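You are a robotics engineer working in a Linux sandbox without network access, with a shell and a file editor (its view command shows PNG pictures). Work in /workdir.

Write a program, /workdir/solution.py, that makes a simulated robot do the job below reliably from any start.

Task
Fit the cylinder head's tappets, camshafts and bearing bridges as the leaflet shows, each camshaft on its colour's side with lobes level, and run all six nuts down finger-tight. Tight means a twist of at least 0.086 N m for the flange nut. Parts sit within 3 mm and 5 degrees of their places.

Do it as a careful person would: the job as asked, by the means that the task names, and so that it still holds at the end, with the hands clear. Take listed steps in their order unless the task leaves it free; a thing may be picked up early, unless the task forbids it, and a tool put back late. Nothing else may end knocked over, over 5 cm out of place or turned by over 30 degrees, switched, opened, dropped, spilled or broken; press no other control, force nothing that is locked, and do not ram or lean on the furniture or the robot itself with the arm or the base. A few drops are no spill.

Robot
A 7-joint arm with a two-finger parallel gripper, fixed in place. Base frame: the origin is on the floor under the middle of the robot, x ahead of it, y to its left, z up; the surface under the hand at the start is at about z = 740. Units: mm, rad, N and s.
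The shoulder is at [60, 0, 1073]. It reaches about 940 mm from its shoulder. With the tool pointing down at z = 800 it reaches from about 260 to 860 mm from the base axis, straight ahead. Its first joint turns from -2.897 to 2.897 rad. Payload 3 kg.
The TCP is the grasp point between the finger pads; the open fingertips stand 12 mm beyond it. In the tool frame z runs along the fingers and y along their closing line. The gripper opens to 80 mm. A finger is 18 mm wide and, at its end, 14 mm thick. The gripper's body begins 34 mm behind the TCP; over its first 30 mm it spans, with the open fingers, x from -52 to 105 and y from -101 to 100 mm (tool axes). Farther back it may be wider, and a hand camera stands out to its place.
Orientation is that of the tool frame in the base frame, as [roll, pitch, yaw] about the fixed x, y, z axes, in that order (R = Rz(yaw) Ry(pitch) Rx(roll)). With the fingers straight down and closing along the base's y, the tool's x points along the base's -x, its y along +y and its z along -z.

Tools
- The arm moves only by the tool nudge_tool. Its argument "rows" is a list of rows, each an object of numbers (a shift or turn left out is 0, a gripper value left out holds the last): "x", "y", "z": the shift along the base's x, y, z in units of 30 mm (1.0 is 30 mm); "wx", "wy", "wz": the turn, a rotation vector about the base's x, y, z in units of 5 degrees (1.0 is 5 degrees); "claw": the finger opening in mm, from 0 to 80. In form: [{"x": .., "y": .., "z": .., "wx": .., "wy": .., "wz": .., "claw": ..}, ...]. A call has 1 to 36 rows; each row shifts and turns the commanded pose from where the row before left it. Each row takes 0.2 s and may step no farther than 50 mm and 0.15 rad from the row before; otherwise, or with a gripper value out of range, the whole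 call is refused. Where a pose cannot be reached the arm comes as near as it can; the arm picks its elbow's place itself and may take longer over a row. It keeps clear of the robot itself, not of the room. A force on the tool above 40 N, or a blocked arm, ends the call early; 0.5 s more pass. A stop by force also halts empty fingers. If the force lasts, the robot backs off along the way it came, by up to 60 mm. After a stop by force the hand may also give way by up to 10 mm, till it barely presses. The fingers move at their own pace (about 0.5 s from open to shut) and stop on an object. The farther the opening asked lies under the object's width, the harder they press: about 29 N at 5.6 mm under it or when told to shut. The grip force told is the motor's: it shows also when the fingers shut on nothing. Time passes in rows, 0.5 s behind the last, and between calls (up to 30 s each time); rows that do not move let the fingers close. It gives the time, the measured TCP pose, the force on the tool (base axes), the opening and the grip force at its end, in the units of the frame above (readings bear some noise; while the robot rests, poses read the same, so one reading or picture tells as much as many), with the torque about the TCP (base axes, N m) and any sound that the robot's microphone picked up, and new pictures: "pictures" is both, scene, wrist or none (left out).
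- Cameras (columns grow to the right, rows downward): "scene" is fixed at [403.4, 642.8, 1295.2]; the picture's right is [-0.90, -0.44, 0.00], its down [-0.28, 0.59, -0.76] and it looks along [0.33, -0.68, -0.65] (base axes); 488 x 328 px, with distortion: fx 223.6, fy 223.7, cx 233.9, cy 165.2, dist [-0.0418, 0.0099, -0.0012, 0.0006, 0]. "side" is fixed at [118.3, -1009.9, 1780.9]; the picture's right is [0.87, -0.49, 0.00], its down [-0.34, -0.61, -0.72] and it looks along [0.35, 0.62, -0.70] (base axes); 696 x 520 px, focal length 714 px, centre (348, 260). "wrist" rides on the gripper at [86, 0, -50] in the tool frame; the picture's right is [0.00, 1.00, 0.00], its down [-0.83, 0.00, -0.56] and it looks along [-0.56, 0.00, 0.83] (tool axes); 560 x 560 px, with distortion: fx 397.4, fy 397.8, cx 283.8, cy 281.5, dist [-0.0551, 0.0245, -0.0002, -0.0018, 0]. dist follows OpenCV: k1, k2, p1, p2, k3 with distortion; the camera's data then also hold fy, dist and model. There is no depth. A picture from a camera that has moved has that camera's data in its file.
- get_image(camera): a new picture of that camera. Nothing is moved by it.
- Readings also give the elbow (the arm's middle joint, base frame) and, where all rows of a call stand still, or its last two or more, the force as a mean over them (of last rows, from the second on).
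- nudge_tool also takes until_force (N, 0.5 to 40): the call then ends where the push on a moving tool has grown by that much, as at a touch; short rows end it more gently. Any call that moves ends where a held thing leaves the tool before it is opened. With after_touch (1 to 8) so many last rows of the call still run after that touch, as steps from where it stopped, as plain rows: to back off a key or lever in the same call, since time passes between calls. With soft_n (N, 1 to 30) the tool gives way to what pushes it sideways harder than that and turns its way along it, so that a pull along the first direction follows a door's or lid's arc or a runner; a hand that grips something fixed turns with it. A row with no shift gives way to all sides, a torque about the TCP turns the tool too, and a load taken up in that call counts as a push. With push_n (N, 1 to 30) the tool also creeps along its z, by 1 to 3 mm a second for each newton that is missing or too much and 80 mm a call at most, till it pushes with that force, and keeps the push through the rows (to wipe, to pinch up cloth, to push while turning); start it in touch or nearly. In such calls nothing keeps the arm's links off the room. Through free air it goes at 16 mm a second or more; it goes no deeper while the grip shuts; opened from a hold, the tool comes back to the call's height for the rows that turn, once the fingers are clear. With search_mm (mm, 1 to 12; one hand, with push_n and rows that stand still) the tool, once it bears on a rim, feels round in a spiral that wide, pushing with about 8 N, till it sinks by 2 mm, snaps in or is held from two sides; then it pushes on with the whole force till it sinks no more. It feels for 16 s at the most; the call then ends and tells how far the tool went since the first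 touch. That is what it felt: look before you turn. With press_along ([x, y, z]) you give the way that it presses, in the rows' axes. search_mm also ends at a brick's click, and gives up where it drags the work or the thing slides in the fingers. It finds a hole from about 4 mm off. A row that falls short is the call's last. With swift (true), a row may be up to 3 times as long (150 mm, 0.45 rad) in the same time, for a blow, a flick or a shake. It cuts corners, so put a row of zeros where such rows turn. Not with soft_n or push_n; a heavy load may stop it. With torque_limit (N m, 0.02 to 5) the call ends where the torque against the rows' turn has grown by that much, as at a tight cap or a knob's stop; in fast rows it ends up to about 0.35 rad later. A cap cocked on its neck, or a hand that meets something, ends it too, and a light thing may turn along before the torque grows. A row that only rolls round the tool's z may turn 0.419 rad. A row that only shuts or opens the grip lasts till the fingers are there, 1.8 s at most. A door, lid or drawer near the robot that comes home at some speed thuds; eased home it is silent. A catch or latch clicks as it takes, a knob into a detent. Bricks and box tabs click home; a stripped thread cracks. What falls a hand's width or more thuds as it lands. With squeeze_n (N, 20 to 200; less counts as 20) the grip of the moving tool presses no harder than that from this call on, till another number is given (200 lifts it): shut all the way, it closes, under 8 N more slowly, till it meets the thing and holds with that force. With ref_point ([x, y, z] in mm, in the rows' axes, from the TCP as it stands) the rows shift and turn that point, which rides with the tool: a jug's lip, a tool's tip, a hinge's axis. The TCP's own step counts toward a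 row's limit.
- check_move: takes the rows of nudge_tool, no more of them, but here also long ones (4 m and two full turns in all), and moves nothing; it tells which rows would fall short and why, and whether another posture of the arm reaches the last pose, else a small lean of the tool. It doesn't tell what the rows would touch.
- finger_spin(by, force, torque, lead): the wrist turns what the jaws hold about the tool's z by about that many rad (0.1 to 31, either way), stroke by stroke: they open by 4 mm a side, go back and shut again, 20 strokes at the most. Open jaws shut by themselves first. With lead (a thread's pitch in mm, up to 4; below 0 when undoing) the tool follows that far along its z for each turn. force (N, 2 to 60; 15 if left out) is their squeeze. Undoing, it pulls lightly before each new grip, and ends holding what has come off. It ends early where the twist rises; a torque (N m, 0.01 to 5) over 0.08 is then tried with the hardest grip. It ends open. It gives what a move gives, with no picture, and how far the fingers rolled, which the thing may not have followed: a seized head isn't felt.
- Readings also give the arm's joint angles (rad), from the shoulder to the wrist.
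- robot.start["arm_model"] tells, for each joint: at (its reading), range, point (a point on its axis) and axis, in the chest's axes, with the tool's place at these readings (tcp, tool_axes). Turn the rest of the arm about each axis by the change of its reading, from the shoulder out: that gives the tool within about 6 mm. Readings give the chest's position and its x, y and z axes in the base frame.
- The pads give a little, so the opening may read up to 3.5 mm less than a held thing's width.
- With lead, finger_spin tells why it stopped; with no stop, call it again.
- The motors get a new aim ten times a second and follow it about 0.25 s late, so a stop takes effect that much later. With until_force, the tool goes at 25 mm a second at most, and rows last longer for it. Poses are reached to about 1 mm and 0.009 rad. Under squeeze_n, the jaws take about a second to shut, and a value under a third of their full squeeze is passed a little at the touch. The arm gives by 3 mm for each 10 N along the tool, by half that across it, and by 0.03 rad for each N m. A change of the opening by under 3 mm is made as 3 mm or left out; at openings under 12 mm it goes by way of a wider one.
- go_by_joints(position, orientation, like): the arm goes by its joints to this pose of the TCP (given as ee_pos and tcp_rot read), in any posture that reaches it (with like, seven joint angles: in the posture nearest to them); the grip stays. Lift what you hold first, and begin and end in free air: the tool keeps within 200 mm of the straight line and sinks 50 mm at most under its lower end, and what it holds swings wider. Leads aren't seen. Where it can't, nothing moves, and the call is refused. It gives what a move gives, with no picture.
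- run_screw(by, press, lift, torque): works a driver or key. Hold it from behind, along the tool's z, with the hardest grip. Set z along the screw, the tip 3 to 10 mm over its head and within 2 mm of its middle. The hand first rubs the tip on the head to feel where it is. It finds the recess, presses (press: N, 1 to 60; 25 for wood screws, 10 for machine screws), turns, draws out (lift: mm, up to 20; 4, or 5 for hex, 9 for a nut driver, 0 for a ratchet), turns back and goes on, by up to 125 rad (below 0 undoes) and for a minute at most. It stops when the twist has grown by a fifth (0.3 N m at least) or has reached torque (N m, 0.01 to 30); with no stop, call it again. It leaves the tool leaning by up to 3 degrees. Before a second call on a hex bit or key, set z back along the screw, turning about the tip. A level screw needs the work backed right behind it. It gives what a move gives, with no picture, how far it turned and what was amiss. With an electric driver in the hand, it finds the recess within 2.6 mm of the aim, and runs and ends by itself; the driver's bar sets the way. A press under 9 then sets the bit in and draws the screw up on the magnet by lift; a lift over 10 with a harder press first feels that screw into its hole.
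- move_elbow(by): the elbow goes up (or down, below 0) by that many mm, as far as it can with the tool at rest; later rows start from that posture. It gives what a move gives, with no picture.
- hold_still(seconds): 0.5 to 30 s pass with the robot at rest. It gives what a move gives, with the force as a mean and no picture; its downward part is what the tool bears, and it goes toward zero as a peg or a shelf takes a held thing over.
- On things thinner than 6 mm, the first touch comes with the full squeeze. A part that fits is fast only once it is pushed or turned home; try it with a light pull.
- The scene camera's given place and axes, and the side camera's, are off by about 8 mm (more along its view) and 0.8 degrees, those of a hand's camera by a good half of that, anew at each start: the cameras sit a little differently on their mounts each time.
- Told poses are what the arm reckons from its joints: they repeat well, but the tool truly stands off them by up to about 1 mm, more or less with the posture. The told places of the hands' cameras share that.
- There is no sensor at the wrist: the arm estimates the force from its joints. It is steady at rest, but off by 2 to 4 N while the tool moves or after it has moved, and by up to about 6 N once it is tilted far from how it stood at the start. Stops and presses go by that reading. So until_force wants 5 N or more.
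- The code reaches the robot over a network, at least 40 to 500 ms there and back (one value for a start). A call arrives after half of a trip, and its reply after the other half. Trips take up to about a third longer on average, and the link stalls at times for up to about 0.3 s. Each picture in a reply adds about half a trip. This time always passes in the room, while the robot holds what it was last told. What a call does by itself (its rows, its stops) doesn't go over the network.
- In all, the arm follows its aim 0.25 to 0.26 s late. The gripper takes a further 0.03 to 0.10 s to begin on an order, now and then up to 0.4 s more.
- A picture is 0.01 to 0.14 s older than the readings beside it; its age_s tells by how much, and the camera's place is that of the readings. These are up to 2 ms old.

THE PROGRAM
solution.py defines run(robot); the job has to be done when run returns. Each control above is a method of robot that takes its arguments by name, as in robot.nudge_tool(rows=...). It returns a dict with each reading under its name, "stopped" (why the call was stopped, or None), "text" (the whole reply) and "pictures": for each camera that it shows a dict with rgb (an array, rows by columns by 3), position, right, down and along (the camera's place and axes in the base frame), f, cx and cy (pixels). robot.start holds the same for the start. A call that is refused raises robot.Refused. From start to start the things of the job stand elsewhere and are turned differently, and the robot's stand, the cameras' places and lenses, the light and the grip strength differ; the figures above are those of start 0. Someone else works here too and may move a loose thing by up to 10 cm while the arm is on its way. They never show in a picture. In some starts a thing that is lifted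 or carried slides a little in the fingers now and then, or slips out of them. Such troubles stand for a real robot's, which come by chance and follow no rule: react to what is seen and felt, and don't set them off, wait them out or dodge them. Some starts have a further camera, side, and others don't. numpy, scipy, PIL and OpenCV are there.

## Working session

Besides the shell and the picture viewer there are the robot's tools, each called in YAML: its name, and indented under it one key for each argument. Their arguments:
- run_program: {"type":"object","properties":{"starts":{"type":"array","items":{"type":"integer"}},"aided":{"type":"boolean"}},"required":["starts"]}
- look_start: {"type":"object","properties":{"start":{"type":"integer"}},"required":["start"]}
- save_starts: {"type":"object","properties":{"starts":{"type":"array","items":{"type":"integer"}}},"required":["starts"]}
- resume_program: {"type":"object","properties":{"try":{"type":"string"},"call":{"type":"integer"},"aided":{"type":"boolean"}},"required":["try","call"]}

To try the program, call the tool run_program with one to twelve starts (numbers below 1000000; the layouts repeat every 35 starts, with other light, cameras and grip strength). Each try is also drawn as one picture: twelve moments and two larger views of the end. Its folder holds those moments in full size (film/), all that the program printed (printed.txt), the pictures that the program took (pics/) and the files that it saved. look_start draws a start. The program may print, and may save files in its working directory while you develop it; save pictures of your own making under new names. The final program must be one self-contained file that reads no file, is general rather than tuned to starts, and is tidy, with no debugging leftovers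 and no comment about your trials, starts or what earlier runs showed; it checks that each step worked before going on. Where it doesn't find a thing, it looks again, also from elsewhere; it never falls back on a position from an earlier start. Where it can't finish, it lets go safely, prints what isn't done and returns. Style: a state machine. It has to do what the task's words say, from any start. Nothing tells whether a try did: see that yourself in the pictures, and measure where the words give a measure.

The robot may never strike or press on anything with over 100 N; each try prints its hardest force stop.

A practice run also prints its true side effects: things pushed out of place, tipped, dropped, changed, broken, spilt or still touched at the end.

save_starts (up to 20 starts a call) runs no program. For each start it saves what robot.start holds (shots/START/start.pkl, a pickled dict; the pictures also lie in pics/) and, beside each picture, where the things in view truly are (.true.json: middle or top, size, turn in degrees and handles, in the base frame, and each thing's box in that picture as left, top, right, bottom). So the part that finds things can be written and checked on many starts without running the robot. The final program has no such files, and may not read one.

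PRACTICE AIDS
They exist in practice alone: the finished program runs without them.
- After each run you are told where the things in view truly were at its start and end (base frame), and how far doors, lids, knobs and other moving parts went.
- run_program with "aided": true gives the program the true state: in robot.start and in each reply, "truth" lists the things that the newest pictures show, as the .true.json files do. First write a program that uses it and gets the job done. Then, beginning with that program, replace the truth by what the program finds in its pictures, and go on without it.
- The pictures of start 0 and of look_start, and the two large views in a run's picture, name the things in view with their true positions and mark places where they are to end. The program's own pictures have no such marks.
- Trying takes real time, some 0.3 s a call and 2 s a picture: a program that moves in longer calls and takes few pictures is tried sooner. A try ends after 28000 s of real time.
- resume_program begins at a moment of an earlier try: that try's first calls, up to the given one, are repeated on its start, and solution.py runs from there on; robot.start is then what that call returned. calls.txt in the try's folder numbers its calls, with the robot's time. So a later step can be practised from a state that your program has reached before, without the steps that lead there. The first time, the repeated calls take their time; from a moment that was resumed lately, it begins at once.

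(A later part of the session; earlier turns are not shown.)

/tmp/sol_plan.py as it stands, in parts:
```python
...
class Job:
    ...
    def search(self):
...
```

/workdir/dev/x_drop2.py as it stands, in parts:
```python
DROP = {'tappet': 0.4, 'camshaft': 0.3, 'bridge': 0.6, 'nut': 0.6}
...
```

```bash
cd /workdir && cat ev; ./ev 032_start18 0 9999 150 | grep -vE "move (nut|bridge).*(aside|drag) c0" | cut -c1-150 | head -70
```

```text
#!/bin/bash
# ev run from to width: only the troubles
awk -v a=${2:-0} -v b=${3:-99999} '$1>=a && $1<=b' /workdir/runs/$1/notes.txt | grep -E "LOST|MISSED|leads|examined|aside|GIVEUP|== SEARCH|== PUT_BACK|limit|undo|no way" | sed 's/  */ /g; s/\[ /[/g; s/\. / /g; s/\.\]/]/g' | awk '/no way/{if(w++)next} !/no way/{w=0} {print}' | sed -E 's/(leads|examined)( [^|]*\|[^|]*)\|.*/\1\2/' | cut -c1-${4:-130}
161 move blue tappet [-151.3 29.8 -87 ] aside c10.5 [-30 -27 0] -> aside 0.0 [-175 70 -87] [15 -27 0]
213 LOST red tappet [-243.7 43.6 -30.6]
226 leads q0.45 s1.79 [-298 76 -85] t90 | q0.29 s1.55 [-350 213 -63] t2 
262 examined q0.65 s2.61 [-301.5 75.1 -84.2] t90
262 move red tappet [-301.5 75.1 -86 ] aside c9.4 [-122.4 -28 -0 ] -> aside 0 [-315 70 -84.2] [-105 49 0]
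304 examined q0.71 s3.02 [-314.6 68.4 -85.6] t0
342 LOST red tappet [-54 62 43.8]
357 leads q0.93 s3.42 [-52 107 -87] t2 | q0.26 s1.68 [-153 -27 -64] t0 
388 examined q0.90 s3.39 [-51.8 107.1 -85.7] t1 | q0.31 s1.44 [-48.9 71.2 12.5] t87 
450 == SEARCH
477 leads 
477 == SEARCH
518 leads 
518 == SEARCH
561 leads 
561 GIVEUP [('red tappet', 0)] 0 3
656 LOST bridge [-130.6 -14.5 76.6]
673 leads q0.66 s2.70 [-193 18 -90] t89 | q0.16 s1.67 [-236 -8 -89] t90 
714 examined q0.59 s2.48 [-193.7 17.2 -89.3] t91 | q0.13 s1.54 [-236 -10 -89.8] t90 
739 move bridge [-193.7 17.2 -91 ] aside c19.5 [101.2 22 0 ] -> aside 90 [-245 35 -91] [165 22 0]
778 examined q0.53 s2.45 [-245.9 34.9 -90.7] t90 | q0.09 s1.49 [-269.9 3 -89.9] t90 
778 move bridge [-245.9 34.9 -91 ] tip c6.6 [-150.2 12 -0 ] -> aside 0 [-252.7 9.8 -91 ] [-105.2 12 -0 ]
824 leads q0.95 s3.45 [-249 22 -88] t0
864 examined q0.91 s3.36 [-249.5 22 -87.9] t0 | q0.20 s1.77 [-268.7 -10 -89.3] t1
952 LOST bridge [-10.3 34.1 77.9]
966 leads q0.49 s2.35 [-77 19 42] t20 | q0.23 s1.79 [-68 56 -18] t92 
1006 examined q0.35 s1.97 [-75.1 17.1 46.6] t18 | q0.18 s1.59 [-70.2 19.8 35.9] t26 
1037 examined q0.24 s1.70 [-62.4 36.4 12.1] t90 | q0.23 s1.64 [-60.8 48.9 -2.7] t90 
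1068 examined q0.44 s2.11 [-19.7 91.9 -36.2] t90 | q0.26 s1.76 [-28.6 93.7 -46.4] t90 
1068 == SEARCH
1110 leads 
1130 STOP stopped in row 1: the force on the tool passed its limit at 40 N (the readings are from after the stop); the commanded pose is now the measu
1132 LOST bridge [-220 -100.9 -53.1]
1149 leads q0.94 s3.47 [-220 -100 -88] t0 | q0.28 s2.08 [-218 -108 -76] t89 
1189 examined q0.84 s3.22 [-220.4 -100.2 -87.7] t1 | q0.08 s1.23 [-221.5 -234.8 -11.9] t102
1248 == SEARCH
1269 leads 
1269 move bridge [-100.1 -241.1 -89 ] fit c8.9 [134.8 12 0 ] -> aside 0.0 [-210 -140 -89] [165 12 0]
1279 MISSED bridge [-100.1 -241.1 -89 ]
1289 leads 
1289 no way False [115.1 283.8 806.5] [134.8 -0 0 ] 209.76 0.19 [0.991, -0.77, -0.106, 2.721, 0.262, 1.452, 0.864]
1295 MISSED bridge [-168.6 -242.9 -89 ]
1305 leads q0.22 s1.69 [-191 -249 -50] t90 | q0.18 s1.60 [-177 -249 -52] t90 
1345 examined q0.13 s1.39 [-173.1 -264.9 -83.2] t5 | q0.12 s1.37 [-190.5 -264.1 -85.1] t5 
1374 examined q0.12 s1.37 [-179.5 -265.1 -83.2] t5 | q0.08 s1.28 [-146.4 -278.6 -68 ] t92
1404 examined q0.07 s1.28 [-154.1 -274.1 -57.6] t90 | q0.06 s1.27 [-156.3 -274.2 -75 ] t90 
1432 examined q0.15 s1.40 [-177.2 -261.9 -75.2] t90 | q0.12 s1.36 [-162.5 -260.6 -78.1] t90 
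1432 == SEARCH
1476 leads 
1476 move bridge [-61.6 -243.3 -89 ] fit c11.8 [131.5 32 0 ] -> aside 0.0 [-210 -140 -89] [165 32 0]
1486 MISSED bridge [-61.6 -243.3 -89 ]
1495 leads 
1501 MISSED bridge [-101.3 -244.2 -89 ]
1512 leads q0.00 s1.13 [-101 -244 -89] tnan | q0.34 s1.90 [-35 -86 -2] t91 
1551 examined q0.16 s1.52 [-66.4 -249.2 -77.1] t8 | q0.08 s1.36 [-97.2 -272.3 -72.5] t90 
1576 examined q0.22 s1.50 [-50.2 -90.7 -30 ] t90 | q0.20 s1.45 [-57.9 -92.5 -41.5] t89 
1609 examined q0.24 s1.60 [-6.3 -52.9 -5 ] t91 | q0.19 s1.49 [4.4 -45.7 0.8] t90
1640 examined q0.14 s1.43 [-130.3 -257.8 -75.7] t7 | q0.13 s1.43 [-130.6 -261.3 -61 ] t22 
1668 examined q0.13 s1.41 [-145 -259.9 -74.4] t90 | q0.13 s1.40 [-116.4 -260.5 -66 ] t10 
1668 == SEARCH
1711 leads q0.19 s1.58 [-71 8 22] t1 | q0.17 s1.56 [-69 15 35] t90 
1752 examined q0.33 s1.94 [-68.6 12.2 44.7] t18 | q0.30 s1.88 [-79.5 19.6 48.6] t19 
1783 examined q0.32 s1.93 [-75.5 17.7 45.8] t18 | q0.14 s1.55 [-69.5 19.3 34.4] t90 
1813 examined q0.33 s1.93 [-68.7 12.2 44.5] t19 | q0.34 s1.94 [-79.7 19.6 48.8] t19 
1843 examined q0.28 s1.87 [-75.3 17.7 46 ] t18 | q0.18 s1.65 [-69.2 17.1 30.8] t27 
1843 GIVEUP [('bridge', 0)] 4.50 3
1926 LOST nut [157.8 -23.8 37.6]
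1939 leads q0.64 s2.93 [188 -55 -96] t178 | q0.37 s2.32 [163 -149 -84] t175 
1969 examined q0.80 s3.18 [188.4 -55.8 -92.6] t1
2047 LOST nut [29.3 -37.5 63.8]
```

```bash
cd /workdir && ./ev 032_start18 2040 2500 130 | head -14; echo; ./ev 032_start20 0 1410 130 | grep -v 'leads *$' | head -50
```

```text
2047 LOST nut [29.3 -37.5 63.8]
2060 leads q0.79 s2.70 [59 -18 8] t98 | q0.49 s2.36 [157 -150 -84] t169 
2090 examined q0.67 s2.14 [59.4 -18.1 8.8] t100 | q0.51 s1.92 [21.9 -23.6 5.7] t98 
2174 LOST nut [152.1 -131.5 14.2]
2187 leads q0.68 s3.07 [167 -165 -97] t179 | q0.88 s2.79 [-28 -86 -18] t96 
2222 examined q0.63 s2.86 [166.8 -165.3 -92.3] t1
2295 LOST nut [187.5 -56.9 -7.5]
2308 leads q0.63 s2.93 [188 -57 -97] t178 | q0.59 s2.20 [51 -72 6] t98 
2339 examined q0.78 s3.14 [187.8 -56.7 -92.4] t1
2399 == SEARCH
2420 leads 
2420 == SEARCH
2446 leads 
2446 == SEARCH

164 LOST blue tappet [-125.3 105.4 69.6]
180 leads q0.57 s2.02 [1 103 -86] t91 | q0.24 s1.60 [-34 43 12] t179 
218 examined q0.74 s2.75 [0.5 103.1 -84.6] t90 | q0.26 s1.43 [-12.3 80 37.4] t178 
252 == SEARCH
281 == SEARCH
337 == SEARCH
385 GIVEUP [('blue tappet', 0)] 0 3
420 LOST red tappet [-221.3 44 -11.4]
435 leads q0.43 s1.74 [-279 82 -88] t92 | q0.21 s1.66 [-363 172 -63] t3 
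468 examined q0.63 s2.57 [-282.7 80 -86 ] t90
468 move red tappet [-282.7 80 -86 ] aside c17.2 [-145 0 0] -> aside 90 [-280 70 -86] [-90 -0 -0]
504 examined q0.64 s2.57 [-281.1 71.1 -86.4] t90
504 move red tappet [-281.1 71.1 -86 ] aside c7.6 [-179.7 -28 0 ] -> aside 0 [-280 70 -84.2] [-90 49 -0]
547 examined q0.75 s3.11 [-279.3 69 -87.2] t0
646 LOST red tappet [-85.6 90.7 81.8]
669 leads q0.34 s1.58 [-13 96 -57] t92 | q0.20 s1.58 [-182 -34 -65] t175 
701 examined q0.28 s1.48 [1.6 79.8 68.7] t178 | q0.23 s1.42 [-28.8 75.2 12.1] t178 
722 examined 
736 examined q0.19 s1.24 [-72.6 71.2 12.2] t178 | q0.21 s1.22 [-86.2 94.4 -76.5] t7 
757 examined q0.22 s1.36 [-99.5 41.9 25.4] t179 | q0.13 s1.30 [-53.2 0.6 11.5] t178 
777 examined q0.12 s1.23 [-52.5 0.3 11.1] t178
798 examined q0.27 s1.52 [95.3 82.3 11 ] t178 | q0.16 s1.35 [90.3 83.7 36.9] t179 
798 == SEARCH
836 leads q0.24 s1.63 [141 -248 -88] t177 | q0.36 s1.57 [-24 -54 18] t6 
876 examined q0.40 s1.79 [149.3 -280.8 -86.1] t91 | q0.29 s1.66 [171.8 -276.2 -87 ] t85 
876 move red tappet [149.3 -280.8 -86 ] aside c7.8 [-0.5 46 -0 ] -> aside 0 [245 -70 -84.2] [90 -31 0]
885 MISSED red tappet [149.3 -280.8 -86 ]
895 leads q0.40 s1.79 [149 -281 -86] t90 | q0.29 s1.71 [146 -317 -89] t177 
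920 examined q0.20 s1.48 [142.9 -318.8 -88.1] t170 | q0.25 s1.47 [149.7 -304.5 -87.6] t89 
935 examined q0.21 s1.49 [151.9 -319.2 -87.1] t93 | q0.20 s1.48 [163.4 -310 -88.5] t177 
952 examined q0.13 s1.28 [311.1 -282.9 -88.3] t178 | q0.11 s1.23 [295.1 -295.7 -88.3] t178 
977 examined q0.23 s1.31 [-102.3 -86.9 37.5] t178 | q0.16 s1.20 [-80.1 -59.6 20.3] t179
1006 examined q0.11 s1.23 [-5.2 -251.9 -88.6] t177 | q0.09 s1.23 [-30.8 -252 -88.5] t177 
1023 examined q0.17 s1.34 [281.9 -291.5 -88 ] t177 | q0.12 s1.24 [345.5 -252.9 -88.3] t177 
1041 examined q0.12 s1.25 [394.6 -275 -88.8] t175
1041 == SEARCH
1074 leads q0.58 s2.05 [23 16 21] t92 | q0.25 s1.62 [24 -4 11] t176 
1118 examined q0.19 s1.43 [2.7 -14.4 36.4] t178
1139 examined q0.15 s1.38 [4.2 -16.1 36.7] t175 | q0.19 s1.32 [-3.6 22.6 37.1] t177 
1160 examined q0.17 s1.26 [-4.5 17.1 37.4] t177 | q0.17 s1.25 [11.7 19.5 37.3] t177 
1181 examined q0.16 s1.29 [-0.8 -46.7 26.5] t179 | q0.14 s1.27 [-0.2 -34.6 36.7] t178 
1198 examined q0.41 s1.74 [131 -287.6 -86.4] t91 | q0.27 s1.49 [138.2 -305.1 -87.1] t92 
1218 examined q0.25 s1.43 [3.7 48.9 26.5] t177 | q0.14 s1.25 [-47.2 -1.3 12 ] t178 
1218 == SEARCH
1256 leads q0.19 s1.50 [52 -0 10] t177 | q0.21 s1.45 [310 -272 -89] t180 
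1299 examined q0.22 s1.45 [69.1 -39.4 -2.5] t2 | q0.16 s1.32 [68.9 -39.7 11.6] t0 
1321 examined q0.16 s1.36 [324.7 -299.8 -88.2] t180 | q0.24 s1.23 [303.1 -315.8 -86.8] t90 
1342 examined q0.52 s1.60 [15.2 99.8 -87.7] t92 | q0.39 s1.60 [-1.7 62.5 38.1] t97 
1362 examined q0.21 s1.36 [53.8 61.9 20.5] t179 | q0.15 s1.31 [-14.9 65.5 37.1] t178 
1383 examined q0.23 s1.33 [48.4 71.6 12 ] t178 | q0.20 s1.30 [90.1 99 -76.3] t3 
```

```bash
cd /workdir && ./ev 032_start20 1410 3500 120 | grep -vE 'leads|SEARCH' | sed -E 's/\|.*//' | head -70
```

```text
1461 LOST red camshaft [159.1 70.7 82.8]
1517 examined q0.18 s1.36 [-0.8 -39.6 26.9] t1 
1556 examined q0.21 s1.41 [-0.9 -40.2 34.3] t7 
1601 examined q0.20 s1.41 [-0 -39.2 23.8] t4 
1640 examined q0.22 s1.44 [-1.1 -40 26.3] t2
1931 examined q0.63 s2.06 [158.2 97.8 -14.4] t64
1931 move red camshaft [158.2 97.8 -14.4] aside c10.6 [-29 24.6 -22.1] -> aside 0 [-280 105 -79.5] [-155 -17 22.3]
2004 examined q0.63 s2.42 [-281.2 107.9 -80.8] t8
2093 LOST bridge [-255.1 -21.9 25.6]
2150 examined q0.60 s2.67 [-355.1 -39 -91.4] t90 
2168 move bridge [-355.1 -39 -91 ] aside c13.7 [177.3 0 -0 ] -> aside 90 [-350 35 -91] [-180 -0 0]
2210 examined q0.56 s1.91 [-353.5 35.3 -91.8] t90 
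2317 move bridge [29.3 -347.4 -89 ] fit c13.0 [90.3 44 0 ] -> aside 0.0 [-175 -140 -89] [-90 44 0]
2335 MISSED bridge [32 -346.9 -88.8]
2430 MISSED bridge [-97.2 -241.7 -89 ]
2483 GIVEUP [('bridge', 0)] 2 3
2513 LOST nut [57.1 -62.4 60.4]
2560 examined q0.16 s1.25 [118.2 15.2 -94.2] t95
2580 examined q0.70 s1.90 [97.6 86.9 -18.8] t90 
2607 examined 
2627 examined 
2645 examined 
2665 examined q0.48 s1.89 [24.5 -75.9 5.8] t99 
2716 MISSED nut [378 -56.8 -94 ]
2787 MISSED nut [377.2 -56.7 -94 ]
2839 examined q0.82 s3.27 [376.8 -57.1 -94.2] t180
2839 move nut [376.8 -57.1 -94 ] aside c18.8 [-100.3 -28 0 ] -> aside 90 [350 -70 -85.8] [0 49 -0]
2877 examined q0.72 s2.87 [355.7 -70.6 -93 ] t95
2877 move nut [355.7 -70.6 -92.6] aside c7.3 [-86.8 -28 0 ] -> aside 0 [350 -70 -90.9] [0 49 -0]
2896 no way False [455.8 -207.7 777.1] [-90 49 0] 477.99 -1.87 [-0.049, 0.642, -0.037, 2.227, 1.969, -0.506, -0.576]
2896 == PUT_BACK
2905 no way False [452.1 -217.8 835 ] [-105 4 0] 365.56 -2.11 [-0.044, 0.604, -0.045, 2.227, 2.032, -0.518, -0.649]
2917 examined q0.94 s3.21 [352.8 -70.8 -94.4] t95
2917 move nut [352.8 -70.8 -92.6] aside c7.4 [-86.3 -28 -0 ] -> aside 0 [350 -70 -90.9] [-30 49 0]
2988 examined q0.72 s2.87 [353.7 -69.8 -92.5] t95
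2988 move nut [353.7 -69.8 -92.6] aside c8.3 [94.2 46 0 ] -> aside 0 [350 -70 -90.8] [-180 -31 0]
3031 examined q0.80 s3.20 [351.2 -67.4 -94.2] t0
3046 LOST nut [207.4 -14.8 14.7]
3089 examined q0.88 s3.33 [242.2 -41.7 -94.1] t180 
3106 move nut [242.2 -41.7 -94 ] aside c17.9 [29.1 -28 -0 ] -> aside 90 [280 -70 -85.8] [0 49 -0]
3154 examined q0.54 s2.40 [282.7 -69.6 -92.7] t92
3154 move nut [282.7 -69.6 -92.6] aside c7.4 [-91.6 -28 -0 ] -> aside 0 [280 -70 -90.9] [0 49 -0]
3171 MISSED nut [283.3 -69.7 -93 ]
3173 no way False [456.1 -157.5 985.3] [-90 24 0] 395.96 -1.98 [0.599, 0.562, -0.679, 2.142, 2.869, -0.572, -1.319]
3173 no way False [456.1 -144.4 835.3] [-90 4 0] 340.09 -2.01 [0.599, 0.562, -0.679, 2.142, 2.869, -0.572, -1.319]
3173 examined 
3173 no way False [554.5 -140.5 1094.4] [-15 16 -0] 544.51 -0.77 [0.599, 0.562, -0.679, 2.142, 2.869, -0.572, -1.319]
3211 no way False [457.2 250.8 918.8] [89.9 -0.3 0 ] 384.62 0.22 [-0.543, 0.445, 0.449, 2.443, 2.555, -0.342, -2.023]
3211 == PUT_BACK
3228 no way False [414 -96.6 959.6] [150 4 -0] 279.08 2.10 [-0.775, 0.415, 0.75, 2.403, 2.529, -0.571, -3.187]
3228 examined q0.86 s3.22 [222.3 -155.3 -94.6] t0
3244 no way False [595.6 150.2 918.6] [30 0.1 -0 ] 471.43 -0.54 [-0.644, 0.463, 0.585, 2.473, 2.377, -0.365, -2.902]
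3244 == PUT_BACK
3263 no way False [414.5 -97 959.3] [150 4 -0] 279.57 2.10 [-0.744, 0.41, 0.71, 2.391, 2.56, -0.571, -3.218]
3263 examined q0.87 s3.26 [222.3 -155.1 -94.5] t0
3278 no way False [595.1 150.8 919.4] [90 0.2 0 ] 471.21 0.51 [-0.627, 0.464, 0.56, 2.459, 2.419, -0.368, -2.953]
3278 == PUT_BACK
3296 no way False [414.8 -96.9 959.4] [150 4 -0] 279.86 2.10 [-0.77, 0.421, 0.735, 2.393, 2.545, -0.576, -3.215]
3296 examined q0.84 s3.22 [221.5 -154.3 -94.4] t0
3311 no way False [595 149.9 919.6] [-30.1 0.1 0 ] 470.85 -1.58 [-0.616, 0.463, 0.538, 2.449, 2.464, -0.367, -3.021]
3311 == PUT_BACK
3330 no way False [415.5 -96.5 959.5] [150 4 -0] 280.43 2.10 [-0.747, 0.414, 0.71, 2.388, 2.567, -0.572, -3.232]
3330 examined q0.86 s3.27 [222.3 -154.3 -94.2] t0
3343 no way False [595.2 250 919.1] [90 0.1 -0 ] 505.58 0.35 [-0.639, 0.468, 0.567, 2.456, 2.421, -0.37, -2.983]
3343 == PUT_BACK
3362 no way False [415.9 -97.3 959.1] [150 4 -0] 280.86 2.10 [-0.733, 0.41, 0.695, 2.384, 2.576, -0.574, -3.243]
3362 examined q0.86 s3.24 [222.9 -153.9 -94.2] t0
3377 no way False [594.7 150.4 919.2] [150 0.5 -0 ] 469.19 1.56 [-0.634, 0.471, 0.557, 2.447, 2.438, -0.374, -3.004]
3377 == PUT_BACK
3396 no way False [416.2 -97.9 959.2] [150 4 -0] 281.28 2.10 [-0.77, 0.424, 0.731, 2.384, 2.55, -0.576, -3.224]
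```

```bash
cd /workdir && python3 - <<'E'
import glob,re
for b in ('014','017','023','032'):
  for r in sorted(glob.glob(f'runs/{b}_*')):
    L=open(r+'/notes.txt').read().splitlines()
    for i,l in enumerate(L):
        if ' LOST ' in l and not any(' DROP ' in x for x in L[i-2:i]) and any('left the tool' in x for x in L[i-5:i]):
            mv=[x for x in L[:i] if ' move ' in x][-1]; g=[x for x in L[:i] if ' grip ' in x][-1]
            ex=[x for x in L[i:i+60] if 'examined' in x]
            f=lambda s: re.sub(r'\s+',' ',re.search(r'\[[^\]]*\]',s).group(0)) if '[' in s else ''
            print(r[5:],l.split()[0],' '.join(l.split()[2:4])[:12],'from',f(mv),'at',f(l),'dt',int(l.split()[0])-int(g.split()[0]),'->',f(ex[0]) if ex else '')
E
```

```text
014_start355 186 red tappet from [-447.6 78.2 -87. ] at [-319.8 76.4 -34.8] dt 3 -> [-368.4 46.4 -85.5]
014_start358 236 red tappet from [-252.1 53.1 -87. ] at [-251.7 52.8 -59.4] dt 2 -> [-251.3 52.4 -86.9]
014_start380 143 blue tappet from [-151.7 62.3 -87. ] at [-151.7 63.4 45.3] dt 3 -> [-140.3 21. -86.4]
017_start390 234 red tappet from [-337. 78.1 -87. ] at [-252.6 66.1 -32.6] dt 4 -> [-297. 75. -86.9]
017_start397 1168 nut [116.8 from [251.9 -84.2 -94. ] at [116.8 -68.3 73. ] dt 5 -> [140.8 -68.8 -92.7]
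017_start409 230 red tappet from [-456. -27.8 -87. ] at [-254.7 -5.9 22. ] dt 5 -> [-275.3 -8.5 -86.8]
017_start409 560 bridge [-185 from [-235.5 -91.5 -89. ] at [-185.2 -52.4 47.2] dt 4 -> [-204.2 -67.8 -89.1]
017_start409 1582 nut [174.9 from [175. -35. -94.] at [174.9 -34.6 -70.1] dt 1 -> [176.5 -33.3 -94.2]
023_start420 244 red tappet from [-321. 36.1 -87. ] at [-98.2 18.1 54. ] dt 4 -> [-190.3 85.4 -87.6]
023_start421 290 red tappet from [-167.2 17.5 -87. ] at [-167.4 16.5 -57.1] dt 2 -> [-167.9 17.5 -88.1]
023_start423 236 red tappet from [-197.3 91.8 -87. ] at [-196.8 91.3 -58.4] dt 2 -> [-196.6 91.5 -87. ]
023_start427 92 blue tappet from [-434.5 28.3 -87. ] at [-287.7 59.3 -25.2] dt 3 -> [-377.4 15.2 -87.4]
023_start429 423 red tappet from [-336.2 51.9 -87. ] at [-257.8 55.3 -33.3] dt 3 -> [-291.3 54.3 -87.6]
023_start430 321 blue camshaf from [281.8 -17.8 -58.3] at [180.6 -5.9 70.1] dt 7 -> [230.4 34.2 -39.5]
023_start430 528 bridge [-314 from [-352.4 -99.6 -89. ] at [-314.1 -76. -36.1] dt 4 -> [-234.2 -51.1 -89. ]
023_start431 139 blue tappet from [-385.3 7. -87. ] at [-385. 7.3 -56.9] dt 1 -> [-384.7 6.6 -87. ]
023_start435 488 bridge [-248 from [-299.3 -127.7 -89. ] at [-248. -91.2 -22.4] dt 4 -> [-269.7 -100. -88.8]
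032_start27 95 blue tappet from [-203.2 127.5 -87. ] at [-203.2 127. -57.7] dt 1 -> [-201.3 116. -87.2]
032_start29 431 blue tappet from [-384.8 106. -84. ] at [-383.2 105.8 -53.2] dt 1 -> [-391.7 98.7 -82.5]
032_start29 1217 bridge [-204 from [-270.2 -126.4 -89. ] at [-204.7 -75.1 75.7] dt 5 -> [-134.7 -33.6 -15.3]
032_start33 96 blue tappet from [-406. 29.2 -87. ] at [-405.5 29.2 -57.1] dt 1 -> [-402.1 29.6 -87.4]
032_start33 273 red tappet from [-408.8 91.9 -87. ] at [-277.8 71.7 -29.9] dt 3 -> [-322. 84.1 -87.5]
```

```bash
cd /workdir && f(){ ./ev $1 $2 $3 125 | grep -vE 'leads *$' | sed -E 's/\|.*//' | head -$4; echo; }; f 032_start22 0 1120 24; f 032_start22 1120 2210 30; f 032_start22 2210 3000 22
```

```text
102 LOST blue tappet [-107.6 34.3 79.3]
116 leads q0.78 s3.14 [-135 28 -87] t1 
155 examined q0.80 s3.20 [-135 27.8 -86.8] t0 
243 move blue tappet [-135 27.8 -87 ] aside c11.5 [135 27 0] -> aside 0.0 [-210 0 -87] [-164.8 27 -0 ]
251 MISSED blue tappet [-135 27.8 -87 ]
264 move blue tappet [-135.1 28 -87 ] aside c11.9 [135 27 -0] -> aside 0.0 [-210 0 -87] [-164.8 27 -0 ]
277 MISSED blue tappet [-135.1 28 -87 ]
292 leads q0.00 s1.62 [-135 28 -87] t0 
325 examined q0.83 s3.27 [-134.8 28 -86.9] t0 
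325 move blue tappet [-134.8 28 -87 ] aside c12.2 [135.5 27 0 ] -> aside 0.0 [-210 0 -87] [-164.8 27 -0 ]
336 MISSED blue tappet [-134.8 28 -87 ]
351 leads q0.83 s3.27 [-135 28 -87] tnan 
382 examined q0.84 s3.29 [-134.7 28 -87 ] t1 
382 move blue tappet [-134.7 28 -87 ] aside c12.7 [136.8 27 0 ] -> aside 0.0 [-210 0 -87] [-164.8 27 -0 ]
394 MISSED blue tappet [-134.7 28 -87 ]
408 leads q0.84 s3.29 [-135 28 -87] tnan 
440 examined q0.77 s3.15 [-134.7 28 -86.7] t1 
440 move blue tappet [-134.7 28 -87 ] aside c13.2 [135.8 27 0 ] -> aside 0.0 [-210 0 -87] [-164.8 27 -0 ]
453 MISSED blue tappet [-134.7 28 -87 ]
468 leads q0.77 s3.15 [-135 28 -87] t0 
498 examined q0.20 s1.25 [-75 24.9 21.2] t179 
520 examined q0.15 s1.32 [-5 -20.1 37.1] t179 
539 examined q0.19 s1.23 [-7 60.4 37 ] t179 
559 examined q0.25 s1.27 [-114.9 28 -84.7] t94 

1131 LOST red tappet [-193.1 17.6 5.9]
1153 leads q0.43 s2.42 [-237 85 -89] t171 
1186 examined q0.57 s2.59 [-235.7 82.5 -87.3] t179
1186 move red tappet [-235.7 82.5 -87 ] aside c19.6 [147.6 46 0 ] -> aside 90 [-280 70 -83.4] [-134.8 -31 0 ]
1221 examined q0.68 s2.78 [-281.7 70.2 -85.5] t90
1221 move red tappet [-281.7 70.2 -86 ] aside c6.6 [0.6 -28 0 ] -> aside 0 [-280 70 -84.2] [165.2 49 0 ]
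1260 examined q0.80 s3.21 [-280.7 69.1 -87 ] t0
1296 LOST red tappet [-154.6 34.2 30.7]
1308 leads q0.48 s2.52 [-191 104 -89] t172 
1341 examined q0.60 s2.54 [-188.8 101.8 -87.5] t179
1341 move red tappet [-188.8 101.8 -87 ] aside c18.8 [-41.5 -28 0 ] -> aside 90 [-280 70 -83.4] [-134.8 49 -0 ]
1383 examined q0.66 s2.75 [-277.4 65 -85.7] t91
1383 move red tappet [-277.4 65 -86 ] aside c7.2 [-179.2 -28 -0 ] -> aside 0 [-280 70 -84.2] [-134.8 49 -0 ]
1421 examined q0.72 s3.04 [-280 69.5 -86.7] t0
1595 LOST bridge [-341.8 -73.5 -33.1]
1613 leads q0.98 s3.59 [-380 -101 -89] t1 
1655 examined q0.95 s3.52 [-380 -100.6 -89.2] t1 
1711 LOST bridge [-27.1 -38.1 79.9]
1724 leads q0.79 s3.15 [44 -133 -81] t176
1766 examined q0.78 s3.04 [44.9 -133.2 -82.1] t175 
1794 move bridge [44.9 -133.2 -82.1] tip c6.1 [40.3 -10.9 -4.8] -> aside 90 [32.6 -156.1 -82.1] [85.5 -10.9 -4.8]
1832 leads q0.63 s2.78 [40 -141 -85] t90 
1872 examined q0.57 s2.54 [39.4 -141 -84.2] t89 
1872 move bridge [39.4 -141 -84.2] tip c9.3 [39.5 -13.1 -6 ] -> aside 0 [26.5 -163.5 -84.2] [84.7 -13.1 -6 ]
1920 leads q0.68 s2.87 [36 -147 -92] t90 
1965 examined q0.60 s2.48 [35.6 -146.6 -90.5] t89 
1965 move bridge [35.6 -146.6 -91 ] tip c6.2 [25.9 -12 0 ] -> aside 0 [27.2 -171.2 -91 ] [71.1 -12 0 ]
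2011 leads q0.69 s2.81 [35 -151 -90] t90 
2056 examined q0.54 s2.45 [34.9 -150.7 -91.2] t89 
2128 == SEARCH

2332 LOST nut [217.3 -150.1 -31.4]
2346 leads q0.76 s3.23 [236 -184 -98] t179 
2377 examined q0.61 s2.82 [236.9 -184.9 -93.3] t1
2456 LOST nut [188.9 -42.6 -22.2]
2470 leads q0.60 s2.85 [213 -39 -99] t177 
2500 examined q0.79 s3.15 [213.9 -38.5 -93.6] t1 
2563 move nut [162.7 -47 -94 ] aside c8.2 [135.6 -12 -0 ] -> aside 0.0 [175 -70 -94] [155.2 -12 0 ]
2568 move nut [162.2 -46.1 -94 ] aside c7.9 [137.5 -12 -0 ] -> aside 0.0 [175 -70 -94] [175.2 -12 0 ]
2601 LOST nut [67 28.7 64 ]
2614 leads q0.61 s2.30 [31 -243 -94] t92 
2649 examined 
2664 examined q0.33 s1.44 [100.7 -89.5 -83.6] t103 
2683 examined q0.47 s1.92 [76.8 -22.7 6.1] t99 
2701 examined q0.58 s1.89 [-3.8 91.8 -17.3] t101 
2724 examined q0.32 s1.45 [37.4 71 5.5] t96 
2744 examined q0.41 s1.71 [-24.5 -28.6 13.6] t103 
2744 == SEARCH
2784 move nut [111.2 -142.3 -94 ] aside c9.0 [42.2 -12 -0 ] -> aside 0.0 [140 -140 -94] [75.2 -12 0 ]
2790 move nut [111.6 -142.1 -94 ] aside c9.4 [33.4 -22 0 ] -> aside 0.0 [140 -140 -94] [95.2 -22 -0 ]
2852 == SEARCH
2876 == SEARCH
2901 leads q0.79 s2.61 [25 -17 6] t101 
```

```bash
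cd /workdir && f(){ ./ev $1 $2 $3 125 | grep -vE 'leads *$' | sed -E 's/\|.*//' | head -$4; echo; }; f 032_start27 300 700 14; f 032_start27 1300 2800 30; f 032_start29 600 1700 36; f 032_start33 400 800 12;  f 032_start33 1600 2200 12; f 032_start31 1200 1900 22
```

```text
310 LOST red tappet [-184.5 37.7 -10.8]
323 leads q0.75 s3.21 [-208 38 -88] t2 
359 examined q0.74 s3.08 [-207.8 38.2 -87 ] t0
404 move bridge [-139.4 -33.2 -89 ] push c20.7 [-46.7 -30 0 ] -> aside 0.0 [-142.2 -133.1 -89 ] [-1.6 -30 -0 ]
495 LOST red camshaft [146.8 73.8 95.4]
509 leads q0.61 s2.30 [158 152 -61] t147 
549 examined q0.60 s2.31 [158.2 151.9 -60.1] t171 
582 == SEARCH
604 == SEARCH
636 == SEARCH
672 GIVEUP [('red camshaft', 0)] 1 3
699 examined q0.17 s1.34 [-0.2 -40.6 25.4] t5
699 == SEARCH

1311 MISSED bridge [-370.5 -87.7 -89 ]
1334 LOST bridge [-278.5 32.8 -10.8]
1347 leads q0.64 s2.89 [-329 19 -87] t1
1388 examined q0.77 s3.14 [-329.2 18.9 -88.9] t1 
1477 LOST bridge [-115.7 -51.4 77.5]
1486 leads q0.62 s2.80 [-131 -118 -88] t1 
1526 examined q0.69 s2.81 [-131 -117.6 -88.7] t0 
1558 move bridge [-131 -117.6 -89 ] fit c8.3 [39.7 0 0 ] -> aside 0.0 [-175 -140 -89] [75 -0 0]
1619 LOST nut [146.3 -137.9 -1.1]
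1633 leads q0.65 s2.91 [153 -143 -95] t1 
1663 examined q0.70 s3.01 [153.6 -143.4 -94.1] t0
1742 LOST nut [99.8 40.3 71.7]
1754 leads q0.45 s2.13 [339 -18 -82] t1 
1785 examined 
1805 examined q0.28 s1.52 [73.5 -72.7 6.9] t93 
1822 examined q0.37 s1.65 [41.4 -60.5 41 ] t105 
1842 examined q0.42 s1.58 [-20.4 28.8 12.3] t101 
1861 examined q0.34 s1.21 [145.7 17 -93.3] t108
1880 examined q0.43 s1.67 [77.5 27.2 13.6] t105 
1880 == SEARCH
2024 LOST nut [69.4 74.7 72.1]
2038 leads q0.67 s2.41 [135 -33 -94] t98 
2067 examined 
2086 examined 
2106 examined q0.60 s1.81 [-23.3 -50.3 15.4] t100 
2127 examined q0.37 s1.73 [87.2 -56.4 52.4] t102 
2145 examined q0.28 s1.74 [-21.6 26.3 13.9] t100 
2166 examined q0.48 s1.65 [135.8 60.4 -92.8] t98 
2166 == SEARCH
2203 leads q0.83 s2.64 [-91 2 6] t101 

608 leads q0.34 s1.98 [-273 46 -88] t177 
641 examined q0.57 s2.32 [-270 45.7 -84.6] t91
641 move red tappet [-270 45.7 -86 ] aside c8.1 [127 46 -0] -> aside 0 [-280 35 -84.2] [-135.1 -31 -0 ]
681 examined q0.73 s3.02 [-278.1 35 -85.6] t0
721 LOST red tappet [-249.2 100.6 -40.1]
738 leads q0.70 s3.08 [-315 116 -86] t7 
770 examined q0.72 s3.02 [-313.1 116.7 -85.7] t0
823 move red tappet [-138.5 46.4 -87 ] aside c12.3 [-45 -35 -0] -> aside 0.0 [-175 35 -87] [14.9 -35 -0 ]
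872 LOST red tappet [-104.8 26.6 65.7]
885 leads q0.34 s2.10 [-173 114 -88] t176 
917 examined q0.54 s2.40 [-171.1 113.6 -86.5] t179
917 move red tappet [-171.1 113.6 -87 ] aside c17.9 [-21.5 -28 0 ] -> aside 90 [-245 70 -83.4] [-105.1 49 0 ]
959 examined q0.62 s2.42 [-245.2 68 -84.4] t90
959 move red tappet [-245.2 68 -86 ] aside c7.3 [-150.3 -28 0 ] -> aside 0 [-245 70 -84.2] [-105.1 49 0 ]
1000 examined q0.77 s3.13 [-244.5 71.8 -85.7] t0
1113 LOST bridge [-178.7 -26.4 60.9]
1128 leads q0.75 s2.97 [-143 -21 -91] t90 
1170 examined q0.72 s2.25 [-142.7 -21.6 -90.8] t91 
1217 LOST bridge [-204.7 -75.1 75.7]
1231 leads q0.24 s1.84 [-123 -24 -26] t90 
1272 examined q0.24 s1.84 [-134.7 -33.6 -15.3] t94 
1303 examined q0.17 s1.53 [-130.1 -90 -38 ] t90 
1343 examined q0.20 s1.68 [-152.2 -59.1 -56.6] t91 
1377 examined q0.33 s1.79 [15.7 63.4 8.9] t8 
1377 == SEARCH
1443 MISSED bridge [-45.4 -242.6 -89 ]
1461 == SEARCH
1527 == SEARCH
1568 MISSED bridge [19.9 -242.9 -89 ]
1585 MISSED bridge [-63.5 -358.6 -89 ]
1596 == SEARCH
1632 == SEARCH
1670 GIVEUP [('bridge', 0), ('bridge', 0)] 2 3

423 examined q0.67 s2.91 [-281.6 139.5 -87.2] t0
464 LOST red tappet [5.2 33.1 79.5]
476 leads q0.73 s3.05 [-44 75 11] t3 
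508 examined q0.71 s2.94 [-43.2 73.8 12.6] t0 
580 LOST red camshaft [174.2 83.8 84.3]
594 == SEARCH
645 leads q0.27 s1.44 [326 281 -82] t115 
683 examined q0.24 s1.27 [325.7 280.7 -81.9] t113
695 examined 
706 == SEARCH
730 == SEARCH
785 GIVEUP [('red camshaft', 0)] 1 3

1629 LOST bridge [-324.2 -102.7 -35.1]
1647 leads q0.85 s3.36 [-393 -108 -89] t178 
1688 examined q0.67 s2.91 [-393 -108.1 -89.3] t179 
1702 move bridge [-393 -108.1 -89 ] tip c6.1 [122.5 -12 -0 ] -> aside 90 [-367.6 -113.7 -89 ] [167.5 -12 -0 ]
1734 leads q0.75 s3.15 [-399 -106 -90] t179 
1772 examined q0.64 s2.88 [-399.3 -106.2 -89.5] t179 
1772 move bridge [-399.3 -106.2 -89 ] tip c6.3 [123.4 12 -0 ] -> aside 90 [-424.7 -100.9 -89 ] [168.4 12 -0 ]
1812 leads q0.71 s2.97 [-407 -104 -92] t89 
1844 examined q0.65 s2.78 [-406.9 -103.5 -92.6] t90 
1844 move bridge [-406.9 -103.5 -91 ] tip c9.3 [124.1 12 0 ] -> aside 0 [-432.5 -98.5 -91 ] [169 12 0]
1883 leads q0.60 s2.83 [-418 -101 -88] t1 
1914 examined q0.63 s2.86 [-418.7 -100.6 -89.1] t2 

1227 LOST nut [145.9 -11.1 46.7]
1243 leads q0.62 s2.78 [180 -7 -99] t177 
1272 examined q0.74 s2.94 [180.3 -6.7 -93.6] t1
1337 move nut [254.8 -110.2 -94 ] aside c7.3 [29.5 12 -0 ] -> aside 0.0 [245 -70 -94] [120 12 -0]
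1405 move nut [245.4 -156.7 -94 ] aside c8.7 [27.5 22 0 ] -> aside 0.0 [210 -105 -94] [150 22 -0]
1440 LOST nut [-34.7 -57.2 75.9]
1454 leads q0.75 s2.47 [27 -69 6] t177 
1487 examined q0.69 s2.38 [26.7 -69.2 6.8] t180 
1501 move nut [154.4 -70.9 -94 ] aside c9.2 [35.3 -22 0 ] -> aside 0.0 [175 -70 -94] [120 -22 -0]
1501 no way True [353.4 196.2 797.1] [35.3 -22 0 ] 226.47 -0.76 [0.508, 0.094, 0.382, 2.328, -0.052, 0.723, -0.641]
1501 move nut [180.3 -6.7 -94 ] aside c9.3 [90.3 -22 0 ] -> aside 0.0 [210 0 -94] [160 -22 0]
1578 move nut [154.4 -70.9 -94 ] aside c9.6 [95.3 -22 -0 ] -> aside 0.0 [175 -70 -94] [180 -22 0]
1624 LOST nut [62.2 4.2 63.5]
1639 leads q0.87 s2.86 [128 -30 -95] t179 
1669 examined q0.62 s2.30 [129.4 -30.7 -93.1] t1
1684 move nut [327.9 -166.1 -94 ] aside c10.4 [43.9 31 0 ] -> aside 0.0 [315 -70 -94] [120 31 -0]
1754 == SEARCH
1780 leads q0.62 s2.17 [-14 41 52] t105 
1822 examined q0.67 s2.10 [16.6 54.9 5.2] t99 
1822 == SEARCH
1860 == SEARCH
1889 GIVEUP [('nut', 0), ('nut', 0)] 0 3
```

```bash
cd /workdir && ./n 032_start22 243 280 170 | cut -c1-170; ./n 032_start22 1965 2012 170 | cut -c1-170 | head; ./n 032_start33 1702 1735 170 | cut -c1-170 | head -8; ./ev 032_start33 1914 2200 130 | sed -E 's/\|.*//' | head -12
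```

```text
243 head q0.79 [0.5 -0.3 0. ][0. 0. -0.]
243 verify blue tappet q0.92 [0.1 -0. 0. ][-0.1 -0.8 0. ] 
243 # 38 verify
243 move blue tappet [-135. 27.8 -87. ] aside c11.5 [135. 27. 0.] -> aside 0.0 [-210. 0. -87.] [-164.8 27. -0. ]
251 peek q0.00 [0. 0. 0.][-0. 0. 0.]
251 # 39 peek
251 MISSED blue tappet [-135. 27.8 -87. ]
264 # 40 again
264 # 41 again
264 # 42 again
264 leads 
264 move blue tappet [-135.1 28. -87. ] aside c11.9 [135. 27. -0.] -> aside 0.0 [-210. 0. -87.] [-164.8 27. -0. ]
277 peek q0.00 [0. 0. 0.][0. 0. 0.]
277 # 43 peek
277 MISSED blue tappet [-135.1 28. -87. ]
1965 examined q0.60 s2.48 [35.6 -146.6 -90.5] t89 | q0.19 s1.50 [-14.1 -81.2 -33.5] t132 | q0.16 s1.43 [-17.4 -91.8 -42.5] t90
1965 # 293 examine
1965 # 294 examine
1965 # 295 examine
1965 move bridge [35.6 -146.6 -91. ] tip c6.2 [25.9 -12. 0. ] -> aside 0 [27.2 -171.2 -91. ] [71.1 -12. 0. ]
1985 peek q0.41 [0.6 -1.6 -0.1][-1.3 0.5 0.7]
1985 # 296 peek
1989 down 0.00 [-0.4 -0.2 -0.4][-0.2 0. 0.4]
1989 settled [-0.4 -0.2 -0.4][-0.2 0. 0.4]
1992 pressed [0.3 -0.1 0.2] [0.7, 1.3, 1.3]
1702 head q0.68 [-0.1 -0.4 -0.3][0. 0. -0.]
1702 verify red camshaft q0.21 [0.1 0.2 -0.7][14.7 -0.1 0. ] 
1702 # 282 verify
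1702 move bridge [-393. -108.1 -89. ] tip c6.1 [122.5 -12. -0. ] -> aside 90 [-367.6 -113.7 -89. ] [167.5 -12. -0. ]
1707 peek q0.69 [-0.3 0.1 0.3][-0.2 -1.6 -0.1]
1707 # 283 peek
1711 down 0.00 [-0.6 0.1 -0.9][0.2 0.2 -0.1]
1712 settled [-0.4 -0.3 0.2][0.3 0.2 -0.1]
1914 examined q0.63 s2.86 [-418.7 -100.6 -89.1] t2 
1961 LOST bridge [-130.9 -21.3 75.5]
1976 leads q0.60 s2.76 [-141 -33 -88] t2 
2019 examined q0.61 s2.64 [-140.3 -33.2 -88.9] t1 
2074 == SEARCH
2095 leads 
2095 == SEARCH
2122 leads 
2122 == SEARCH
2153 leads 
2153 GIVEUP [('bridge', 0)] 0 3
```

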